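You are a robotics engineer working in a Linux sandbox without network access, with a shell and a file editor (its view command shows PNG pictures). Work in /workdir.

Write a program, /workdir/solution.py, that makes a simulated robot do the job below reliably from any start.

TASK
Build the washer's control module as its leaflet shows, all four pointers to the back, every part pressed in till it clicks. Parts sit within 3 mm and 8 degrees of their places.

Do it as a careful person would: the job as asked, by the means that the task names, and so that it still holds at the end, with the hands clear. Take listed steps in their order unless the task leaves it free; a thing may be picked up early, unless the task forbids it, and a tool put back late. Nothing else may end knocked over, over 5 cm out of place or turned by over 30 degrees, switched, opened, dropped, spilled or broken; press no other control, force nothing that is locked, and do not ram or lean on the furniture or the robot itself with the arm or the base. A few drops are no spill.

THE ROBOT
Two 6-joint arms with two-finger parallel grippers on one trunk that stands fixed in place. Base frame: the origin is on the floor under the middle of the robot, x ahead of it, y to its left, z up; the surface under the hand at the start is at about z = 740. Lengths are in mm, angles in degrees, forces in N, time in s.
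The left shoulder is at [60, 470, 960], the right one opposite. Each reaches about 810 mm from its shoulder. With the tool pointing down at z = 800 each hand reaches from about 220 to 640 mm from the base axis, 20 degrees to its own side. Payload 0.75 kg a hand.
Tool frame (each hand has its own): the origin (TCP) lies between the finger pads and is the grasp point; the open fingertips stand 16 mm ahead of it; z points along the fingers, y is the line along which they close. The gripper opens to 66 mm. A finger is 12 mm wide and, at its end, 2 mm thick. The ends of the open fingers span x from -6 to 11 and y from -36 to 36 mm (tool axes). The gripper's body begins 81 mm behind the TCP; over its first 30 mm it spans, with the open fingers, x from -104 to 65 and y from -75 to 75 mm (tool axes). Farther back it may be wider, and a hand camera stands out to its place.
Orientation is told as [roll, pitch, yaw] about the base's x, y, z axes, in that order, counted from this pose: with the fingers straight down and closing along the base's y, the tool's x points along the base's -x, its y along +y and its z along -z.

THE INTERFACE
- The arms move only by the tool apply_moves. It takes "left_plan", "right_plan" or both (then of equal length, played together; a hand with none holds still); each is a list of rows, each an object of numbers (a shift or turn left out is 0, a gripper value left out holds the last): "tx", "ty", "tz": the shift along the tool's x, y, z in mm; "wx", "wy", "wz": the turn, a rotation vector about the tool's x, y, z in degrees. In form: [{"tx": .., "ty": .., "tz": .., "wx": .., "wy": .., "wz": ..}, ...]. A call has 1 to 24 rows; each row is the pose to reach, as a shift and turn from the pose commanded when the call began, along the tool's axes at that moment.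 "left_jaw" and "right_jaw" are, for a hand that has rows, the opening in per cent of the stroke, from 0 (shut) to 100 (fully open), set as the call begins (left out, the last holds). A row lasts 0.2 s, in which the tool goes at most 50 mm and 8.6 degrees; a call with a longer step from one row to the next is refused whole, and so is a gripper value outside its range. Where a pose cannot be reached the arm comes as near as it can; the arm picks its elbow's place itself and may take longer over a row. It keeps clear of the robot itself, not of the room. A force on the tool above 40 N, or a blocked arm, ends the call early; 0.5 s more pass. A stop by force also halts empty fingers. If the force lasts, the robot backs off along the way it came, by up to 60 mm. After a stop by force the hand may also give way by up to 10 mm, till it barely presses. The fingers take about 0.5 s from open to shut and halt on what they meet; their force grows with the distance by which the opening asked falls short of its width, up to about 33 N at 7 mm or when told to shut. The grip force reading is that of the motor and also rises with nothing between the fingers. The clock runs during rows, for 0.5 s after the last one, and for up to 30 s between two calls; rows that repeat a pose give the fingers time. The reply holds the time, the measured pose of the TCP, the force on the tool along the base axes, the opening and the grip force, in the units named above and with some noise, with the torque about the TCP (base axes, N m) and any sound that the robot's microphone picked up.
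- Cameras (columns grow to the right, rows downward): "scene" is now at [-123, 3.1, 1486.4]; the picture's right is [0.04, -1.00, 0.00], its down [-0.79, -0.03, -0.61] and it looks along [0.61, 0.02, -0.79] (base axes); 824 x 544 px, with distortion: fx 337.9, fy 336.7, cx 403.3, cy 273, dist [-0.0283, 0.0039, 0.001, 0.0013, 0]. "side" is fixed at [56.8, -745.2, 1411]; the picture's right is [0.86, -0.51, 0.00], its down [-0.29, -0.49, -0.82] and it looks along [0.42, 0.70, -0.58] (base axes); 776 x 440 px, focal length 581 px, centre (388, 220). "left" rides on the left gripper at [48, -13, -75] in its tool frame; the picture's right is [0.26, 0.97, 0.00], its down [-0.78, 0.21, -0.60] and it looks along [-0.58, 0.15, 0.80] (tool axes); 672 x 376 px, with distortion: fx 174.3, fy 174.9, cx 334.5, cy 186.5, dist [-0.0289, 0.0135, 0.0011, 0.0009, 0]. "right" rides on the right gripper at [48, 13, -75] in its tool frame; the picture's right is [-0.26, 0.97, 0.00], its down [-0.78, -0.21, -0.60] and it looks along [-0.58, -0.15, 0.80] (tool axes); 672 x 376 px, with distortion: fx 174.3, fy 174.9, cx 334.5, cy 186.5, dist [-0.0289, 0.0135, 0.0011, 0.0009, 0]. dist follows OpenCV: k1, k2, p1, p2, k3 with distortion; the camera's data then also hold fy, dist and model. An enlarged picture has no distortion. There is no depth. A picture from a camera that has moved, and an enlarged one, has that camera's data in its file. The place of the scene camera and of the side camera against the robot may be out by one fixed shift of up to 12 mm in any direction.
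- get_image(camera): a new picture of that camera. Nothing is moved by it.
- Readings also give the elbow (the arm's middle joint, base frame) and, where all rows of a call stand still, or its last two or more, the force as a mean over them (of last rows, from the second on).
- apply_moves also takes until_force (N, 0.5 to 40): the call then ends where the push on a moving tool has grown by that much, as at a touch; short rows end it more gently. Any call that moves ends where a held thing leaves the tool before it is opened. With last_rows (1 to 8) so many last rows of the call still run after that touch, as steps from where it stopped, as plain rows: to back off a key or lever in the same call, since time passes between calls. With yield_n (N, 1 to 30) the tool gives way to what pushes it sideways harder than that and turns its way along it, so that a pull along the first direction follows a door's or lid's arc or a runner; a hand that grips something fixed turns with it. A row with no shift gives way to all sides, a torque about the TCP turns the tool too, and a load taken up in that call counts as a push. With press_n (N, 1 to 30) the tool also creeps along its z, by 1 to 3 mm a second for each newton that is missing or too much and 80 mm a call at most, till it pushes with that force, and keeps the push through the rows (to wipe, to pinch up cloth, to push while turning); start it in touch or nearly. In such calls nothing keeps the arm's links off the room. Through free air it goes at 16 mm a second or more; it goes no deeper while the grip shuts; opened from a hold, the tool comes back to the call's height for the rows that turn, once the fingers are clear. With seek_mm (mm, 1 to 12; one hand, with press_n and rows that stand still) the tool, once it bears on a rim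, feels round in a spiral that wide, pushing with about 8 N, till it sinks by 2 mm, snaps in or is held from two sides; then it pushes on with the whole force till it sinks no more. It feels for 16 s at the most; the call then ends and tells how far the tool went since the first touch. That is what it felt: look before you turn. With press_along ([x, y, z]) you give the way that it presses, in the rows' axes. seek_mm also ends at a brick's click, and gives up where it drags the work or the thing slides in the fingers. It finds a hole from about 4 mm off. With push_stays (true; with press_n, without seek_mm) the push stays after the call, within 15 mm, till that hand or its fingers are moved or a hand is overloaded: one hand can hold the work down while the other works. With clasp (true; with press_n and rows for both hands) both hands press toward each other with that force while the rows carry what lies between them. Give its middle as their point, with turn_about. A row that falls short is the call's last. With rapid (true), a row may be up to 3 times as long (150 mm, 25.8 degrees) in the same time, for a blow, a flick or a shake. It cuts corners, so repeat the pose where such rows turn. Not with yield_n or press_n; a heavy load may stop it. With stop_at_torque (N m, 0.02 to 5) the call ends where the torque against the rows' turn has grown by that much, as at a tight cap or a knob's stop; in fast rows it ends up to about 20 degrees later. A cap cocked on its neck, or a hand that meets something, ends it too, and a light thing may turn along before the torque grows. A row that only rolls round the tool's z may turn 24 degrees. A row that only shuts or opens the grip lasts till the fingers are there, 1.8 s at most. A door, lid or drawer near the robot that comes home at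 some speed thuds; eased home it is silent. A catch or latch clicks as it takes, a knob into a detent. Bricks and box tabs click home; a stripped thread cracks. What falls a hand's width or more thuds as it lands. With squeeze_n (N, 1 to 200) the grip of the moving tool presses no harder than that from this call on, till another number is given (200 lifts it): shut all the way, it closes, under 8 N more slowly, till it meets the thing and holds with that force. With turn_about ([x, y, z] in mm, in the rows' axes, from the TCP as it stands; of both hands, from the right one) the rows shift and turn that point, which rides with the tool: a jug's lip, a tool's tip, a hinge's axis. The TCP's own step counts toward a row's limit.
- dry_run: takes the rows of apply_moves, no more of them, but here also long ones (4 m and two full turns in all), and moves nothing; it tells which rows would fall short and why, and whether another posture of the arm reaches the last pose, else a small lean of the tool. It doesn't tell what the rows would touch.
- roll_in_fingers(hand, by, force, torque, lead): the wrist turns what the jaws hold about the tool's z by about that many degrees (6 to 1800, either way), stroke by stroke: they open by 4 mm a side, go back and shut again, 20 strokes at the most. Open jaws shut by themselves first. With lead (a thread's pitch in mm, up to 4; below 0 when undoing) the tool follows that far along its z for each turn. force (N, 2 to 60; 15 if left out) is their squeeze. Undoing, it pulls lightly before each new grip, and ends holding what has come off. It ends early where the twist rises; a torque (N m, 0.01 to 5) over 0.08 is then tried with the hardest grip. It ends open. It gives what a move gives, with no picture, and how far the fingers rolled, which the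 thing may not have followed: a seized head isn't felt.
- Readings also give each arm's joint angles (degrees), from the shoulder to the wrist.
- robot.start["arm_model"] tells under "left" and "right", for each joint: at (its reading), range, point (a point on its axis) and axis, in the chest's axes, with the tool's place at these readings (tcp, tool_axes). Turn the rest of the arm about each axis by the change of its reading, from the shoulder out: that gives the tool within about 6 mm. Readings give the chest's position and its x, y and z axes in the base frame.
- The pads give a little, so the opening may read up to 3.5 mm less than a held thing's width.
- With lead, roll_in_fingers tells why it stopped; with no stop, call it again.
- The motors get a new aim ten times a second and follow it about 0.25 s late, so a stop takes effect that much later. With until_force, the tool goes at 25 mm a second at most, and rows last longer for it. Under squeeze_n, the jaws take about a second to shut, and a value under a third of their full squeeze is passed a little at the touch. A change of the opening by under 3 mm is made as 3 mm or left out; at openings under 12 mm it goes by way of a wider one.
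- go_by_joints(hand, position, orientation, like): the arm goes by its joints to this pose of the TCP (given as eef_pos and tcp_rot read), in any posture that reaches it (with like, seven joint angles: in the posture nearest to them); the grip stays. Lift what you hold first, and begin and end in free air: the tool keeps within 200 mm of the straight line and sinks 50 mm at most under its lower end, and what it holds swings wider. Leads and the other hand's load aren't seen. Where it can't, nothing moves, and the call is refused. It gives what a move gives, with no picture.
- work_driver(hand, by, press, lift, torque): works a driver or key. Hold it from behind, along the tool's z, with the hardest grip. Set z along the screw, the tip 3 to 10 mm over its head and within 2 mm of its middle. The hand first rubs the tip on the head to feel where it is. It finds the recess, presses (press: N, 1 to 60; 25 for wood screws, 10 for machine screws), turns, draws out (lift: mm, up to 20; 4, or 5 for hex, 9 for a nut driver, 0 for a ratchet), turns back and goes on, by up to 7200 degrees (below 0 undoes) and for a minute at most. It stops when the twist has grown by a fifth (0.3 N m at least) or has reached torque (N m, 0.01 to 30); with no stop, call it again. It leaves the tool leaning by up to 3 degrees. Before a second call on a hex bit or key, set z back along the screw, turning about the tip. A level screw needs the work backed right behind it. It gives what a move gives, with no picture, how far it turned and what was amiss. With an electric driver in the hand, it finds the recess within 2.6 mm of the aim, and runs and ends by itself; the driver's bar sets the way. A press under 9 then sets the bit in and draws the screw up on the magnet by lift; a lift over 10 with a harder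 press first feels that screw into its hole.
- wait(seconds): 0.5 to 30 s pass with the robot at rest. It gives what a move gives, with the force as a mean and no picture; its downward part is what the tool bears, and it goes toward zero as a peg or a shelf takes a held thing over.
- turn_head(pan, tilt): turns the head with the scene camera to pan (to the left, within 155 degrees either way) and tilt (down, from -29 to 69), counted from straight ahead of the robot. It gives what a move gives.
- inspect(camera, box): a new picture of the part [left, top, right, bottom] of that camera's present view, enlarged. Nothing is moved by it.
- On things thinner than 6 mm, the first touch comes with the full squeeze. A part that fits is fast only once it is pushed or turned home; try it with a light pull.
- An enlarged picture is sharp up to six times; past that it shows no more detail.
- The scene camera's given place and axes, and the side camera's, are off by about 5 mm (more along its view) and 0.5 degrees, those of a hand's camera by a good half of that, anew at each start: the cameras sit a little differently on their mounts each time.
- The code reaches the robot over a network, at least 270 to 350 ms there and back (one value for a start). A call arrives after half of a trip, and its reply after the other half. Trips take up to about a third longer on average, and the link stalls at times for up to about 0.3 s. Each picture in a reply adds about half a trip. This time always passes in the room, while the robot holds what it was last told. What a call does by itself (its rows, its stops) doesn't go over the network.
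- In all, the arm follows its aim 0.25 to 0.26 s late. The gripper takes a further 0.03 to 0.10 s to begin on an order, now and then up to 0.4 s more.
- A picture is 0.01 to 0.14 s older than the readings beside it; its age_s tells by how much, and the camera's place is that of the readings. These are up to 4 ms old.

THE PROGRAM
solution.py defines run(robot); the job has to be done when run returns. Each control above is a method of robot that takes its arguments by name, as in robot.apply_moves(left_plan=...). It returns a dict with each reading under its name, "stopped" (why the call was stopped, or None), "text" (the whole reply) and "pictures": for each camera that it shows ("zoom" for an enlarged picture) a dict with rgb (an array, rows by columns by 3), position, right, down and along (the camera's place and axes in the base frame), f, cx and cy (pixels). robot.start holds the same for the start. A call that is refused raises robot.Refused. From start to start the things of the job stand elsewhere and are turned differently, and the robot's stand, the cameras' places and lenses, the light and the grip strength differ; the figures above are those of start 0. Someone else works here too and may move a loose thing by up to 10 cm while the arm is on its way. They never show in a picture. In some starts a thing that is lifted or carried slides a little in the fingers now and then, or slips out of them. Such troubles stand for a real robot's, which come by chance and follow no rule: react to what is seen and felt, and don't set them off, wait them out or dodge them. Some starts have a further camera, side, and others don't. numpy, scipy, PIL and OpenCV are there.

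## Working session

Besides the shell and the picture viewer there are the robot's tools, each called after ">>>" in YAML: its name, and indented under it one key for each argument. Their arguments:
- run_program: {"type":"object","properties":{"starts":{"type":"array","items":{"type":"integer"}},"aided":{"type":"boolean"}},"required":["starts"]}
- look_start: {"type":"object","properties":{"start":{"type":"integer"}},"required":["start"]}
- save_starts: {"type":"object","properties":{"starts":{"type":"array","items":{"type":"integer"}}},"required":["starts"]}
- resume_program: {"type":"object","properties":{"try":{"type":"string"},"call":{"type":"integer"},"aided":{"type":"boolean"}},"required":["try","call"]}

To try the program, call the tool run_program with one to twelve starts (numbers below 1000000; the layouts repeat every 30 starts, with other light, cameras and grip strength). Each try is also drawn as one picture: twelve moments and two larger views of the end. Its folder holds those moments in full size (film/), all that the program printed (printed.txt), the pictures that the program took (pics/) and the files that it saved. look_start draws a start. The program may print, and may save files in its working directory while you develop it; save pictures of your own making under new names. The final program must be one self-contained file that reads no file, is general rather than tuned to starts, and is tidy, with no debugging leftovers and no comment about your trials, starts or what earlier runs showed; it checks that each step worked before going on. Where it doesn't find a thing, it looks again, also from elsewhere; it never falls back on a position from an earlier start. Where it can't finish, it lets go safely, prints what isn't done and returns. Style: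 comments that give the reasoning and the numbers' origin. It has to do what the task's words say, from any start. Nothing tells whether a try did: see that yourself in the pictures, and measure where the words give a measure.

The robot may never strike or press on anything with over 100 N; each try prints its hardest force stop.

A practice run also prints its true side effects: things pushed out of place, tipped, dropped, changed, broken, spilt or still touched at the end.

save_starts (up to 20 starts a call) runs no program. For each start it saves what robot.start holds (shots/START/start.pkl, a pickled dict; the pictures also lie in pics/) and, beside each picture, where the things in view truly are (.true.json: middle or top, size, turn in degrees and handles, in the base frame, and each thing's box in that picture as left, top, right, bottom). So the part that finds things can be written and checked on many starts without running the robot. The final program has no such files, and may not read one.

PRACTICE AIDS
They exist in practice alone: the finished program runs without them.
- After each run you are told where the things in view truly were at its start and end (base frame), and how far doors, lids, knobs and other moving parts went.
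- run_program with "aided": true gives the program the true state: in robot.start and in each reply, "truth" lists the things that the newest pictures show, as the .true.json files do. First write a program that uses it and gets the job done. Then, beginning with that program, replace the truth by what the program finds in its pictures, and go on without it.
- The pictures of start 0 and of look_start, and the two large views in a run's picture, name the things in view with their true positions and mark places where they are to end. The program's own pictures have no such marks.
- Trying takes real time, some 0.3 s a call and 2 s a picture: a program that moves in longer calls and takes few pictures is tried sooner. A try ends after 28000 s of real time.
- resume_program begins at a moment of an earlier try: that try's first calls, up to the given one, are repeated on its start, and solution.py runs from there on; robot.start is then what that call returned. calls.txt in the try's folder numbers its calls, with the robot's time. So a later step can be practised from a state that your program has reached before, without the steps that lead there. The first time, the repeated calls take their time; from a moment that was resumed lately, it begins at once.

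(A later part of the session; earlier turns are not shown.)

```bash
cd /workdir && cat src/h_plan.py
```

```text
# ---------------------------------------------------------------------------------------------
# Planning: which arm takes a part how, and where it is set down on the way if one grasp won't do.
# Costs are in one unit throughout; a whole extra move costs MOVE_COST.
# ---------------------------------------------------------------------------------------------

MOVE_COST = 7.0
NARROW, WIDE = 1.6, 4.0  # the air beside each finger in a tight place, and where there is room
KEY_POINTS = np.r_[np.flatnonzero(HAND_POINTS[:, 2] == TIP[2])[::3],
                   np.flatnonzero(HAND_SIDES == 0)[::7]]
FINGERS = HAND_SIDES != 0


Move = collections.namedtuple("Move", "cost arm grasp width target")


class Room:
    """A relief with safety margins: small for the fingers, larger for the hand's body."""

    def __init__(self, bench, relief):
        self.relief, self.shunned = relief, bench.shunned
        self.tight, self.easy, self.body = (relief.grown(margin) for margin in (1, 2, 7))
        self.body.z[np.arange(Relief.SIZE[0]) + Relief.ORIGIN[0] > bench.limit] = 2000


class Grasps:
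    """Ways to hold a thing: the tool's poses in its axes, the widths, and how poor each hold is.

    Plans are made with full margins. A grasp never comes out quite as planned, so one that has been
    decided on is judged with a slack of 1, which uses up some of them."""

    def __init__(self, poses, widths, costs, slack=0):
        self.poses, self.widths, self.costs = (np.array(a, float) for a in (poses, widths, costs))
        self.slack = slack

    def only(self, index):
        return Grasps(self.poses[index], self.widths[index], self.costs[index])

    def points(self, tools, index, air, which=np.s_[:]):
        """The hand's points at some of the grasps, with air beside each finger."""
        spread = (self.widths[index, None] / 2 + air) * HAND_SIDES[which]
        return HAND_POINTS[which] @ np.swapaxes(tools[index, :3, :3], 1, 2) \
            + tools[index, None, :3, 3] + spread[..., None] * tools[index, None, :3, 1]

    def crowding(self, T, room, wanted=True):
        """What each grasp on the thing at pose T costs for lack of room; infinite if it hits."""
        tools, slack = T @ self.poses, self.slack
        lean = np.degrees(np.arccos(-tools[:, 2, 2].clip(-1, 1)))
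        costs = np.full(len(tools), np.inf)
        live = np.flatnonzero((lean < 58 + 10 * slack) & (np.abs(tools[:, 2, 1]) < 0.6) & wanted)
        live = live[room.relief.gap(self.points(tools, live, NARROW, KEY_POINTS)) > -slack]
        tight = (room.relief if slack else room.tight).gap(self.points(tools, live, NARROW, FINGERS))
        easy = room.easy.gap(self.points(tools, live, WIDE, FINGERS))
        body = room.body.gap(self.points(tools, live, 0, ~FINGERS))
        cost = 0.4 * (3 - easy).clip(0, 4) + 1.0 * (2 - tight).clip(0, 2) \
            + 0.25 * (12 - body).clip(0) + 3 * (1 + tools[live, 2, 2]) \
            + 0.15 * (lean[live] - 48).clip(0, 10)
        costs[live] = np.where((tight > 0.4 - slack) & (body > 3 - 3 * slack), cost, np.inf)
        return costs

    def prices(self, arms, T, room):
        """What it costs each arm to use each grasp on the thing at pose T; infinite if it can't."""
        tools = T @ self.poses
        down = np.flatnonzero(tools[:, 2, 2] < -0.35)
        costs = np.full((len(arms), len(tools)), np.inf)
        for row, arm in zip(costs, arms):
            row[down] = sum(arm.strain(shift(0, 0, z) @ tools[down], self.slack) / 2 for z in (0, 70))
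            for tool in (tool for who, tool in room.shunned if who is arm):
                # What has failed is likely to fail again within 15 mm and 22 degrees.
                row += 4 * ((np.linalg.norm(tools[:, :3, 3] - tool[:3, 3], axis=1) < 15)
                            & (np.einsum("kij,ij->k", tools[:, :3, :3], tool[:3, :3]) > 2.85))
        return costs + self.crowding(T, room, np.isfinite(costs).any(0))

    def cheapest(self, arms, prices, target=None):
        a, k = np.unravel_index((prices + self.costs).argmin(), prices.shape)
        return Move(prices[a, k] + self.costs[k], arms[a], self.poses[k], self.widths[k], target)


def feasible(arm, grasp, width, T, room):
    """Whether a grasp that has been decided on can be used on the thing at pose T."""
    return np.isfinite(Grasps([grasp], [width], [0], 1).prices([arm], T, room)).all()


def side_grasps(kind, middle, size):
    """The fingers touch with their last few millimetres, so these must lie well on the faces."""
    edge, pad = np.linspace(-0.5, 0.5, 9) * TIP_WIDTH, np.arange(12)
    leans = np.r_[np.arange(0, 60, 7.5), np.arange(60, 180, 45 if kind.round else 15)] \
        if kind.name in KINDS else np.arange(0, 56, 5)
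    for azimuth in range(0, 180, 20 if kind.round else 90):
        length, width = size[:2] if azimuth < 90 else size[1::-1]
        back = 0 if kind.round else np.clip(length / 2 - 3.5, 0, 3)
        ups = np.unique(np.round(np.linspace(0, 1, 3) * max(size[2] / 2 - 3.5, 0)))
        for lean, u, z in itertools.product(np.union1d(leans, -leans), {-back, 0, back}, ups):
            c, s = np.cos(np.radians(lean)), np.sin(np.radians(lean))
            if u * s > 0.3 * back:  # off the middle only toward the hand
                continue
            z = z if abs(lean) <= 90 else -z
            inset = np.minimum(length / 2 - np.abs(u + edge * c), size[2] / 2 - np.abs(z + edge * s))
            held = np.mean((inset / 3.5).clip(0, 1))
            # The deeper the fingers go, the more of their pads bears on the faces.
            deep = np.mean((np.abs(u - pad * s) < length / 2) & (np.abs(z + pad * c) < size[2] / 2))
            tip = middle + about(2, azimuth) @ (u, 0, z)
            # A board that is held far from its middle droops; a clip's plate is thin.
            cost = 5 * (1 - held) + 1.5 * (1 - deep) + np.linalg.norm(middle[:2]) / 25 \
                + 4 * (kind.name == "clip" and middle[2] < 3)
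            for roll in (0, 180) if held > 0.55 and deep > 0.28 else ():
                yield tool_pose(tip, azimuth, lean, roll), width, cost


def rough_grasps(part):
    """Grasps about a part's middle at any yaw, whatever faces or corners the pads then meet. They
    will do to fetch a part that lies too far out, or too awkwardly, for a clean one."""
    points, found = apply(part.T, part.kind.shape.corners) - part.middle, []
    low, high = points[:, 2].min(), points[:, 2].max()
    for azimuth, lean, roll, z in itertools.product(
            range(0, 360, 6), range(0, 57, 4), (0, 180), (low + 5.5, (low + high) / 2, high - 3.5)):
        closing = about(2, azimuth) @ EY
        span = points @ closing
        tip = part.middle + closing * (span.max() + span.min()) / 2 + EZ * z
        found.append((inverse(part.T) @ tool_pose(tip, azimuth, lean, roll), np.ptp(span),
                      np.ptp(span) / 4 + max(z, 0) / 2))
    return Grasps(*zip(*found))


@functools.lru_cache(None)
def grasps_of(kind):
    every = Grasps(*zip(*(grasp for handle in kind.handles for grasp in side_grasps(kind, *handle))))
    near = FINGERS & (HAND_POINTS[:, 2] > -10)
    index = np.arange(len(every.poses))
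    for air in (1.0, WIDE):  # the fingers must miss the rest of the thing
        index = index[~np.concatenate(
            [kind.shape.holds(every.points(every.poses, chunk, air, near), 0.8).any(1)
             for chunk in np.array_split(index, len(index) // 200 + 1)])]
    return every.only(index)


@functools.lru_cache(None)
def punches_of(kind):
    """Ways to press on a thing's top with the ends of both fingers."""
    middle, size = kind.handles[0]
    opening, found = np.clip(min(size[:2]) - 7, 0, 14), []
    for azimuth, lean, roll in itertools.product(range(0, 360, 15), range(0, 45, 4), (0, 180)):
        # A leaning hand bears on the low corners of its fingers; they go over the middle.
        low = TIP_WIDTH / 2 * (lean > 0) * about(2, azimuth) @ about(1, -lean) @ EX
        found.append((tool_pose(middle + EZ * size[2] / 2 + low, azimuth, lean, roll),
                      opening - 2 * NARROW, (lean / 10) ** 2))
    return Grasps(*zip(*found))


class Target:
    """A pose to bring a part to. Into a seat or a nest of a holder it has to be threaded."""

    def __init__(self, T, holder=None, seat=None):
        self.T, self.holder, self.seat = T, holder, seat

    def turned(self, turn):
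        return Target(self.T @ turn, self.holder, self.holder and self.seat @ turn)


class Stations:
    """The poses on a grid over the mat, and in the nests, in which a kind of part can wait."""

    def __init__(self, kind, arms, bench):
        self.targets, self.extra, self.arms, self.tray = [], [], arms, bench.tray
        self.floor = Room(bench, Relief(bench.level))
        spots = apply(bench.tray, [(x, y, 0) for x in range(-195, 80, 38)
                                   for y in range(-315, 316, 45)])
        spots = spots[bench.clearance(spots) > 18]
        self.groups = []  # the stations of a group differ in nothing but place and yaw
        for k, rest in enumerate(kind.rests):
            if rest[2, 2] > -0.5 or kind.name == "clip":  # only a clip needs to stand on its head
                poses = [kind.resting(k, yaw, x, y, bench.level)
                         for x, y, _ in spots for yaw in range(0, 360, 45)]
                self.groups.append(np.arange(len(poses)) + len(self.targets))
                self.targets += map(Target, poses)
                # A knob may roll, and a clip rocks on the end of its plate.
                self.extra += [6 if k and (kind.round or kind.name == "clip") else 0] * len(poses)
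        self.flat = len(self.targets)
        for (top, pitch), turn in itertools.product(NESTS, kind.turns):
            if kind.pins and kind.pitch <= pitch < kind.pitch + 3:
                seat = shift(top) @ turn
                self.groups.append(np.array([len(self.targets)]))
                self.targets.append(Target(bench.tray @ seat, bench.stand, seat))
                self.extra.append(3)
        self.poses = np.array([target.T for target in self.targets]).reshape(-1, 4, 4)
        self.table = self.prices(grasps_of(kind))

    def prices(self, grasps):
        """As Grasps.prices for every station, but as if nothing stood near."""
        table = np.full((len(self.targets), len(self.arms), len(grasps.poses)), np.inf, np.float32)
        for group in self.groups:
            crowding = grasps.crowding(self.poses[group[0]], self.floor)
            for k in np.flatnonzero(np.isfinite(crowding)):
                tools = self.poses[group] @ grasps.poses[k]
                for a, arm in enumerate(self.arms):
                    near = np.linalg.norm(tools[:, :3, 3] - HAND * tools[:, :3, 2] - arm.shoulder,
                                          axis=1) < UPPER_ARM + FOREARM
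                    table[group[near], a, k] = arm.strain(tools[near], grasps.slack) + crowding[k]
        return table


class Route:
    """The cheapest ways for a part to one of some goals, directly or by way of stations."""

    def __init__(self, job, part, goals, reserved=None):
        """reserved is a relief of what has to stay free. With it the first move is to a station."""
        self.job, self.part, self.goals, self.reserved = job, part, goals, reserved
        self.arms, self.grasps = job.arms, grasps_of(part.kind)
        self.room = Room(job.bench, job.bench.relief(part))
        self.ends = self.at_goals(self.grasps)
        self.stations = None

    def at_goals(self, grasps):
        return np.array([grasps.prices(self.arms, goal.T, self.room) for goal in self.goals])

    def open_stations(self):
        self.stations = stations = self.job.stations(self.part.kind)
        self.table = stations.table.copy()
        bench, kind = self.job.bench, self.part.kind
        spots = stations.poses[:, :3, :3] @ kind.middle + stations.poses[:, :3, 3]
        relief = self.room.relief if self.reserved is None \
            else Relief(np.maximum(self.room.relief.z, self.reserved.z))
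        air = bench.clearance(spots, relief) - kind.radius
        # A nest is free if nothing stands higher than itself within the part's own width.
        air[stations.flat:] = 20 + bench.clearance(spots[stations.flat:], relief, 10.5) - kind.radius
        self.extra = np.where(air > 10, stations.extra + (30 - air).clip(0) / 10, np.inf)
        self.extra[stations.flat:][air[stations.flat:] < 20] = np.inf

    def worth(self, finish, which=np.s_[:]):
        """What it costs to set the part down at stations, and to finish from there."""
        leave = (self.table[which] + np.float32(finish + self.grasps.costs)).min((-2, -1))
        if self.reserved is not None:  # out of the way matters even if no way onward is known yet
            leave = np.minimum(leave, 30)
        return np.float32(MOVE_COST + self.extra[which] + leave)

    def finish(self):
        """What it costs to finish with each arm and grasp, over two more stations at the most."""
        finish = self.ends.min(0)
        for _ in range(2):
            finish = np.minimum(finish, (self.table + self.worth(finish)[:, None, None]).min(0))
        return finish

    def best(self, hold=None):
        """The next move, or None. If the part is in a hand, the move goes on from that hold."""
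        move = min((self.best_as(turn, hold) for turn in self.part.kind.turns),
                   key=lambda move: move.cost)
        return move if np.isfinite(move.cost) else None

    def best_as(self, turn, hold):
        """The best move if the part is taken to be turned about its Z, which makes no odds."""
        if hold is None:
            grasps, ends = self.grasps, self.ends
            start = grasps.prices(self.arms, self.part.T @ turn, self.room)
        else:
            grasps = Grasps([turn @ hold.grasp], [hold.width], [0], 1)
            start = np.array([[0 if arm is hold.arm else np.inf] for arm in self.arms])
            ends = self.at_goals(grasps)
        doubtful = hold is not None and hold.doubtful  # such a hold only does to lay the part down
        direct = np.inf if doubtful or self.reserved is not None else 0
        move = min((grasps.cheapest(self.arms, start + end + direct, goal)
                    for end, goal in zip(ends, self.goals)), key=lambda move: move.cost)
        if move.cost > MOVE_COST + 2 + 5 * grasps.slack and np.isfinite(start).any() \
                and self.part.kind.name in KINDS:
            if self.stations is None:
                self.open_stations()
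            first = self.table if hold is None else self.stations.prices(grasps)
            finish = self.finish()
            hopes = (start + grasps.costs + first).min((1, 2)) + self.worth(finish)
            hopes[self.stations.flat:] += np.inf if doubtful else 0
            # The table knows no neighbours, so the most hopeful stations are priced anew.
            for t in np.argsort(hopes)[:30]:
                if not hopes[t] < move.cost - 0.7:
                    break
                target = self.stations.targets[t]
                self.table[t] = self.grasps.prices(self.arms, target.T, self.room)
                there = self.table[t] if hold is None \
                    else grasps.prices(self.arms, target.T, self.room)
                move = min(move, grasps.cheapest(self.arms, start + there + self.worth(finish, t),
                                                 target), key=lambda move: move.cost)
        return move._replace(grasp=turn @ move.grasp, target=move.target.turned(turn))
```

```bash
cd /workdir && cat src/i_hands.py
```

```text
# ---------------------------------------------------------------------------------------------
# What a hand does: picking up, setting down, threading into a seat, and pressing home.
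# ---------------------------------------------------------------------------------------------

SEAT_GAP = 1.0   # a part that has clicked stands this high over its socket
PAD_GIVE = 1.3   # the opening reads this much less than a held thing's width
# Where pins are tried, against the socket as it was seen: along the pads, and across them. The
# funnels take them from about 1.3 mm off, and the arm errs by up to 1 mm, so the middle is worth
# several tries. The pads centre a part across; along them it may have slid unseen.
TRIALS = ((0, 0), (0, 0), (1.8, 0), (-1.8, 0), (0, 0), (0, 1.3), (0, -1.3), (3.4, 0), (-3.4, 0),
          (0, 0))
# The pushes that drive it in: force, sway, and how deep it must have gone before. Pins in their
# holes sink by 2 mm under 7 N and by 4 mm under 18 N; at about 20 N the pads begin to slide.
PUSHES = ((4, 0, -9), (7, 1.5, -9), (11, 2, 0.7), (15, 0, 1.6), (18, 0, 1.6), (18, 2, 1.6),
          (18, 3, 1.6))
# The presses of the bare fingertips: force and sway. Push fits take up to about 25 N, and rocking
# frees one that has jammed aslant.
PRESSES = ((8, 0), (15, 0), (21, 0), (26, 0), (26, 2), (30, 2), (30, 4), (34, 3))
ROCKING = np.array([(1, 0), (0, 1), (-1, 0), (0, -1), (0, 0)])


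def view_size(kind):
    return 70 if kind.name in KINDS else 190


def air_for(room, tool, width):
    """The widest opening, up to WIDE beside each finger, that touches nothing."""
    for air in (WIDE, 3.0, 2.2):
        if room.easy.gap(apply(tool, hand_points(width + 2 * air)[FINGERS])) > 0.5:
            return width + 2 * air
    return width + 2 * NARROW


def squared(kind, grasp):
    """The grasp once the pads have pushed and turned the thing to lie flat between them."""
    closing, tip = grasp[:3, 1], apply(grasp, TIP)
    flat = unit(closing * (1, 1, 0)) if kind.round else np.eye(3)[np.abs(closing).argmax()]
    flat = flat * np.sign(flat @ closing)
    middle = min((middle for middle, _ in kind.handles), key=lambda m: np.linalg.norm(m - tip))
    R = Rotation.align_vectors([flat], [closing])[0].as_matrix() @ grasp[:3, :3]
    return pose(R, tip - flat * ((tip - middle) @ flat) - R @ TIP)


def edges_apart(view, shape, A, B):
    """How far apart, in mm, a view shows the edges of a shape at two poses."""
    samples = Samples(view, shape, A, view.covers)
    if len(samples.points) < 5:
        return np.inf
    (here, normals), (there, _) = samples.place(view, A), samples.place(view, B)
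    return np.sqrt(np.mean(((there - here) * normals).sum(1) ** 2)) \
        * np.linalg.norm(apply(A, samples.points).mean(0) - view.T[:3, 3]) / view.f


class Hold:
    """A thing in a hand. The grasp is the tool's pose in the thing's axes."""

    def __init__(self, arm, part, grasp, width):
        self.arm, self.part, self.width = arm, part, width
        self.grasp = self.expected = grasp
        self.doubtful = False  # whether it seems to be held otherwise than it was seen

    @property
    def T(self):
        return self.arm.T @ inverse(self.grasp)

    @property
    def lost(self):
        return self.arm.opening < self.width / 2 - PAD_GIVE

    def doubt(self, spread):
        """A covariance of the thing's pose that is given at the fingertips, in the tool's axes."""
        R, tip = self.expected[:3, :3], apply(self.expected, TIP)
        carry = np.kron(np.eye(2), R)
        carry[:3, 3:] = np.cross(tip, R.T).T * np.pi / 180
        doubt = carry @ np.diag(np.square(spread)) @ carry.T
        doubt[5, 5] += 9 * self.part.kind.round  # a knob may roll between the pads
        return doubt

    def check(self):
        """Looks at the thing in the fingers. Returns whether it has slid."""
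        arm, kind = self.arm, self.part.kind
        if self.lost:
            raise Trouble(f"the {kind.name} has left the fingers")
        tip = apply(self.expected, TIP)
        view = arm.look(apply(self.T, kind.middle if kind.name in KINDS else tip), view_size(kind))
        expected = view.tool @ inverse(self.expected)
        # One view tells depth poorly, so what was seen before the grip counts for much ...
        T, share, _ = fit([view], kind.shape, expected, self.doubt((0.7, 0.6, 0.7, 0.5, 1.2, 0.5)))
        # ... unless the edges clearly lie elsewhere.
        wide = self.doubt((2, 1, 2, 2, 8, 2))
        slid = fit([view], kind.shape, expected, wide, widths=(20, 14, 8, 5, 3, 2, 1.5))
        if max(share, slid[1]) < 0.8:
            pivot = shift(tip)
            turns = [expected @ pivot @ pose(rot(self.expected[:3, 1] * angle)) @ inverse(pivot)
                     for angle in np.arange(-60, 61, 6)]
            for _, guess in slide(view, kind.shape, turns, 110, stride=4)[:4]:
                slid = max(slid, fit([view], kind.shape, guess, wide), key=lambda found: found[1])
        has_slid = slid[1] > share + 0.07 and edges_apart(view, kind.shape, T, slid[0]) > 0.6
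        dev_hold(self, view, expected, T, share, slid, has_slid)  # DEV
        if has_slid:
            T, share = slid[:2]
            self.expected = inverse(T) @ view.tool
        self.grasp = inverse(T) @ view.tool
        self.doubtful |= share < 0.5
        return has_slid or self.doubtful


class Hands:
    def __init__(self, arms, bench):
        self.arms, self.bench = arms, bench
        self.height = bench.level + 85  # clears the finished module with a part in the fingers
        self.hold = None
        self.stale = False  # whether things have been seen to move since the last survey

    @property
    def clicks(self):
        return sum(arm.clicks for arm in self.arms)

    def park(self, *but):
        for arm in self.arms:
            if arm not in but and distance(arm.T, park_pose(arm))[0] > 60:
                arm.travel(park_pose(arm), self.height)
                arm.jump(park_pose(arm))

    def locate(self, view, holder, point, *without):
        """The pose of a carrier, or of the tray, as a hand's camera sees it near a point."""
        bench = self.bench
        shape, built = bench.built(holder, *without)
        covers = bench.covers(view, point, holder, *built, *without, reach=110)
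        spread = (2.5, 2.5, 0.8, 0.4, 0.4, 1.5)
        T, share, _ = refit([view], shape, holder.T, spread, covers, 0.8)
        if share < 0.72:
            T, share, _ = search(view, shape, holder.T, 120, (5, 5, 0.8, 0.4, 0.4, 3), covers,
                                 (-6, -3, 0, 3, 6))
        print("    locate %s %.2f" % (holder.kind.name, share), motion_of(inverse(holder.T) @ T))  # DEV
        shot(view, "locate", (shape, T))  # DEV
        if share < 0.62:
            raise Trouble(f"the {holder.kind.name} is not where it was")
        # The calibrated cameras agree to about 2 mm; more than that is a real shift.
        self.stale |= np.linalg.norm((apply(T @ inverse(holder.T), point) - point)[:2]) > 3.5
        if holder is not bench.stand:
            holder.slide_to(T)
        return T

    def find(self, part, views):
        """The pose of a loose thing in a hand's views; the newest comes first."""
        kind, bench = part.kind, self.bench
        if kind.name in CARRIERS:
            return self.locate(views[0], part, part.middle)
        found = bench.identify([kind], views, part.middle, part, guess=part)
        print("    find %.2f" % found.worth, motion_of(inverse(part.T) @ part.alike(found.T)), truth_of(self, kind, found.T))  # DEV
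        shot(views[0], "find", (kind.shape, found.T))  # DEV
        if found.worth < 0.35:
            bench.parts.remove(part)
            raise Trouble(f"a {kind.name} is not where it was")
        covers = bench.covers(views[0], found.middle, part)
        T = part.alike(found.T)
        T = fit(views, kind.shape, T, spread_for(T, 2, 0.7, 1.5, 4), covers, (5, 3, 2, 1.5))[0]
        part.own, part.worth = T, found.worth
        return T

    def pick(self, part, move, room, rough=False):
        """Looks at a thing from close by and grips it. Returns False if the plan no longer fits."""
        arm, kind = move.arm, part.kind
        self.park(arm)
        planned = part.T @ move.grasp
        rise = max(28, 6 - room.easy.gap(apply(planned, hand_points(STROKE))))
        arm.travel(shift(0, 0, rise) @ planned, self.height, STROKE)
        spot = part.middle if kind.name in KINDS else apply(planned, TIP)
        views = [arm.look(spot, view_size(kind) + 15)]
        T = self.find(part, views)
        off, turned = distance(T @ move.grasp, planned)
        if off > 6 or turned > 12 or not feasible(arm, move.grasp, move.width, part.T, room):
            return False
        opening = air_for(room, part.T @ move.grasp, move.width)
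        arm.glide(shift(0, 0, rise) @ T @ move.grasp, opening=opening)
        rise = max(12, kind.radius * (kind.name in KINDS) - 4)
        arm.glide(shift(0, 0, rise) @ T @ move.grasp, step=10)
        arm.settle(shift(0, 0, rise) @ T @ move.grasp, tolerance=(1.2, 1.2, 2), tries=3)
        views.insert(0, arm.look(spot, view_size(kind)))
        before, T = T, self.find(part, views)
        if distance(T @ move.grasp, before @ move.grasp)[0] > 3:
            return False
        goal = T @ move.grasp
        arm.glide(goal, step=5)
        arm.settle(goal, tolerance=(1.5, 1.5, 1.0), tries=2)
        reached = inverse(T) @ arm.T
        print("    at", apply(arm.T, TIP) - apply(goal, TIP), "opening %.1f of %.1f" % (opening, move.width))  # DEV
        if np.linalg.norm(apply(arm.T, TIP) - apply(goal, TIP)) < 3.5:
            arm.relax(0, 4)
        width = arm.opening + PAD_GIVE
        if not (5 if rough else move.width - 2.5) < width < move.width + 2.5:
            self.bench.shunned.append((arm, goal))
            arm.relax(opening)
            raise Trouble(f"the fingers missed the {kind.name}")
        self.hold = Hold(arm, part, reached if rough else squared(kind, reached), width)
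        self.hold.doubtful = rough
        return True

    def lift(self):
        arm, part = self.hold.arm, self.hold.part
        raised = shift(0, 0, 35) @ arm.T
        arm.glide(raised, step=8, learn=False)
        if part.kind.name in CARRIERS:  # a board's weight shows in how far the arm sags
            give = (JOINT_GIVE * arm.torques(arm.q)) @ -arm.jacobian(arm.q)[2]
            arm.load = np.clip((raised[2, 3] - arm.T[2, 3]) / give, 0.01, 6)
            print("    load %.1f" % arm.load)  # DEV

    def release(self, room, rise=28):
        """Opens no wider than there is room for, and goes straight up."""
        hold, arm = self.hold, self.hold.arm
        arm.load, self.hold = 0.0, None
        arm.relax()
        arm.relax(air_for(room, arm.T, hold.width), 3)
        arm.glide(shift(0, 0, rise) @ arm.T, step=7)

    def suits(self, T, room):
        """Looks at the held thing. Returns whether it is still held well enough to go to a pose."""
        hold = self.hold
        return not hold.check() or feasible(hold.arm, hold.grasp, hold.width, T, room)

    def set_down(self, target, room):
        hold, arm = self.hold, self.hold.arm
        arm.travel(shift(0, 0, 14) @ target.T @ hold.grasp, self.height)
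        if not self.suits(target.T, room):
            return
        goal = target.T @ hold.grasp
        arm.glide(shift(0, 0, 5) @ goal, step=5)
        arm.glide(shift(0, 0, -0.5) @ goal, step=2, learn=False)
        print("    set down", motion_of(inverse(target.T) @ hold.T))  # DEV
        if hold.T[2, 3] > target.T[2, 3] + 0.3:
            arm.dip(hold.T[2, 3] - target.T[2, 3] + 0.5)
        hold.part.own = shift(*(hold.T - target.T)[:2, 3]) @ target.T
        self.release(room)

    def drop(self, room):
        """Lays the held thing down just as it is held, on open ground that is easy to reach."""
        hold, arm, bench, kind = self.hold, self.hold.arm, self.bench, self.hold.part.kind
        middle = apply(hold.T, kind.middle)
        points = np.r_[apply(arm.T, hand_points(hold.width + 2 * WIDE)), apply(hold.T, kind.probes)]
        spots = apply(bench.tray, [(x, y, 0) for x in range(-185, 80, 15)
                                   for y in range(-315, 316, 15)])
        # A hand can come at a part from all sides about 420 mm from its shoulder.
        reach = np.linalg.norm((spots - arm.shoulder)[:, :2], axis=1)
        costs = np.abs(reach - 420) / 8 + np.linalg.norm(spots - middle, axis=1) / 40 \
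            - bench.clearance(spots, room.relief).clip(0, kind.radius + 30)
        for spot in spots[np.argsort(costs)[:100]]:
            # The hand turns with the arm, so that its posture stays much the same.
            turn = spin(heading(spot - arm.shoulder) - heading(middle - arm.shoulder))
            over = shift(*spot[:2]) @ turn @ shift(*-middle[:2])
            over = shift(0, 0, 0.7 - room.easy.gap(apply(over, points))) @ over
            if arm.strain(over @ arm.T) < 4:
                goal = over @ arm.T
                arm.travel(shift(0, 0, 10) @ goal, self.height)
                arm.glide(goal, step=3, learn=False)
                hold.part.own = hold.T
                self.release(room)
                if kind.name in KINDS:  # how it has come to lie has to be seen anew
                    bench.parts.remove(hold.part)
                self.stale = True
                return
        raise Trouble(f"there is no room to lay the {kind.name} down")

    def sight(self, target, room, first):
        """Looks at the held thing and at the seat beyond it, and stops over that. Returns the
        seat's pose, or None if the thing has slid too far for it."""
        hold, arm, kind = self.hold, self.hold.arm, self.hold.part.kind
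        spot, seat = apply(target.holder.T, target.seat[:3, 3]), target.holder.T @ target.seat
        vantage = shift(0, 0, kind.entry + 10) @ seat @ hold.grasp @ shift(0, 0, -30)
        if first:
            arm.travel(vantage, self.height)
        else:
            arm.glide(shift(0, 0, vantage[2, 3] - arm.T[2, 3]) @ arm.T, vantage, step=15)
        if not self.suits(seat, room) or hold.doubtful:
            return None
        view = arm.look(spot, 1.6 * view_size(kind))
        view.covers = view.covers + [(kind.shape, hold.T, 1.0)]
        seat = self.locate(view, target.holder, spot, hold.part) @ target.seat
        over = shift(0, 0, kind.entry + 10) @ seat @ hold.grasp
        arm.glide(shift(0, 0, vantage[2, 3] - over[2, 3]) @ over, over, step=20)
        return seat

    def thread(self, target, room):
        """Feels the held thing's pins or holes into their seat, and pushes it in as far as the grip
        can. Returns the seat's pose, or None if the thing has to be taken some other way."""
        hold, arm, kind = self.hold, self.hold.arm, self.hold.part.kind
        gap, stops, clicks = 3.5, [], self.clicks  # the gap covers the doubt in both heights
        enough = 3.2 if kind.pins else 0.6 * kind.entry
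        pushes = PUSHES[:4] if target.holder is self.bench.stand else PUSHES

        def height():
            return (inverse(seat) @ hold.T)[2, 3]

        def where(): return "%s F %s" % (apply(inverse(seat) @ hold.T, -EZ * kind.pins) + EZ * kind.pins, arm.force.round(0))  # DEV
        for attempt, (along, across) in enumerate(TRIALS):
            if attempt in (0, 1, 4, 7):
                seat = self.sight(target, room, attempt == 0)
                if seat is None:
                    return None
            # The socket's top is where it was seen, until the pins have felt it a few times.
            top = min(max([kind.entry - 0.4 * attempt, *stops]), kind.entry + 1.5)
            closing = unit((seat @ hold.grasp)[:3, 1] * (1, 1, 0))
            above = shift(across * closing + along * np.cross(closing, EZ) - gap * arm.arc()[0]
                          + EZ * max(top, kind.entry - 1)) @ seat @ hold.grasp
            arm.glide(above, step=5, learn=attempt == 0)
            arm.settle(above, apply(inverse(hold.grasp), -EZ * kind.pins), (0.6, 0.6, 1.5))
            print("    try", (along, across), where(), "top %.1f" % top)  # DEV
            arm.dip(height() - top + 2.5)
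            print("      dip", where())  # DEV
            top = np.clip(height(), top, kind.entry + 1.5)
            for force, sway, depth in pushes:
                if self.clicks > clicks or top - height() < depth or height() < -0.5:
                    break
                anchor = arm.q
                arm.play([arm.pushing(anchor, force, way * sway)
                          for way in ROCKING.repeat(1 + (force * sway > 30), 0)])
                print("      push", force, sway, where())  # DEV
            arm.relax()
            # A thing that slides up between the pads would feel the same, so it is looked at.
            if self.clicks > clicks or top - height() > enough \
                    and (not hold.check() or top - height() > enough and not hold.doubtful):
                return seat
            stop = height()
            arm.glide(shift(0, 0, max(top - stop, 0) + gap + 3) @ arm.T, step=4, learn=False)
            print("      up", where())  # DEV
            if top - stop > 1 and height() < stop + 2.5:  # only pins in their holes hold it back
                return seat
            stops.append(stop)
        hold.doubtful = True
        self.bench.shunned.append((arm, seat @ hold.grasp))
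        return None

    def put_in(self, target, room):
        """Threads the held thing into a seat or a nest, and lets go."""
        part, clicks, seat = self.hold.part, self.clicks, None
        try:
            seat = self.thread(target, room)
        finally:  # what has clicked is in, whatever else has happened
            if target.holder is not self.bench.stand and (seat is not None or self.clicks > clicks):
                part.holder = target.holder
                part.own = shift(0, 0, SEAT_GAP * (part.kind.name in KINDS)) @ target.seat
                part.clicked, part.punches = self.clicks > clicks, 0
        if seat is not None:
            print("    pressed", part.clicked, motion_of(inverse(seat) @ self.hold.T))  # DEV
            arm = self.hold.arm  # DEV
            if part.holder is None:
                part.own = seat
            self.release(room)
            part.clicked = part.holder is not None and self.clicks > clicks
            if part.clicked: self.seen_in_seat(arm, part)  # DEV

    def punch(self, part):
        """Presses a part home with the flat of the fingers' ends."""
        bench, kind, punches = self.bench, part.kind, punches_of(part.kind)
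        move = punches.cheapest(self.arms, punches.prices(self.arms, part.T,
                                                          Room(bench, bench.relief(part))))
        if not np.isfinite(move.cost):
            raise Trouble(f"no hand can press on the {kind.name}")
        arm, punch = move.arm, move.grasp
        print("    punch", arm.name, "lean %.0f" % angle_between(punch[:3, 2], -EZ), "price %.1f" % move.cost)  # DEV
        self.park(arm)
        arm.travel(shift(0, 0, 30) @ part.T @ punch, self.height, STROKE)
        home, T, share = self.seen_in_seat(arm, part)
        if share < 0.6 or angle_between(T[:3, 2], EZ) > 15 or part.punches == 3:
            # It is loose again: it will be looked for, taken out and put in anew.
            part.own, part.holder = T, None
            raise Trouble(f"the {kind.name} does not stand in its seat as it should")
        place = apply(T, apply(punch, TIP)) - apply(home @ punch, TIP)
        above = shift(place[0], place[1], np.clip(place[2], 3, 6) + 4) @ home @ punch
        arm.glide(shift(0, 0, 15) @ above, opening=move.width + 2 * NARROW)
        arm.glide(above, step=5)
        arm.settle(above, tolerance=(1.0, 1.0, 1.5), tries=4)
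        clicks, part.punches = self.clicks, part.punches + 1
        try:
            arm.dip(arm.T[2, 3] - (home @ punch)[2, 3] + 1)
            print("      touch", apply(arm.T, TIP) - apply(home @ punch, TIP), arm.force.round(0))  # DEV
            anchor = arm.q
            for force, sway in PRESSES:
                if self.clicks > clicks or arm.T[2, 3] < (home @ punch)[2, 3] - 5:
                    break
                ways = ROCKING.repeat(2, 0) if sway else np.zeros((3, 2))
                arm.play([arm.pushing(anchor, force, way * sway) for way in ways])
                print("      press", force, sway, apply(arm.T, TIP) - apply(home @ punch, TIP), arm.force.round(0))  # DEV
            arm.play([arm.pushing(anchor, 4), arm.aim_at(anchor)])
            arm.glide(shift(0, 0, 30) @ arm.T, step=8, learn=False)
        finally:
            part.clicked = self.clicks > clicks
            print("    punched", part.clicked)  # DEV
            if not part.clicked:
                bench.shunned.append((arm, home @ punch))

    def seen_in_seat(self, arm, part):
        """Looks at a part that was put in. Returns the pose that it should have, the pose that it
        has, and the share of its edges that bear that out."""
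        kind = part.kind
        view = arm.look(part.middle, 1.6 * view_size(kind))
        view.covers, own = view.covers + [(kind.shape, part.T, 2.0)], view.covers
        home = self.locate(view, part.holder, part.middle, part) @ part.own
        view.covers = own
        covers = self.bench.covers(view, part.middle, part)
        T, share, _ = max((fit([view], kind.shape, home @ shift(0, 0, z), (1.5, 1.5, 1.5, 4, 4, 4),
                               covers) for z in (0, 3, 6)), key=lambda found: found[1])
        print("    in seat %.2f" % share, motion_of(inverse(home) @ T), truth_of(self, kind, T))  # DEV
        shot(view, "seat", (kind.shape, T))  # DEV
        return home, T, share
```

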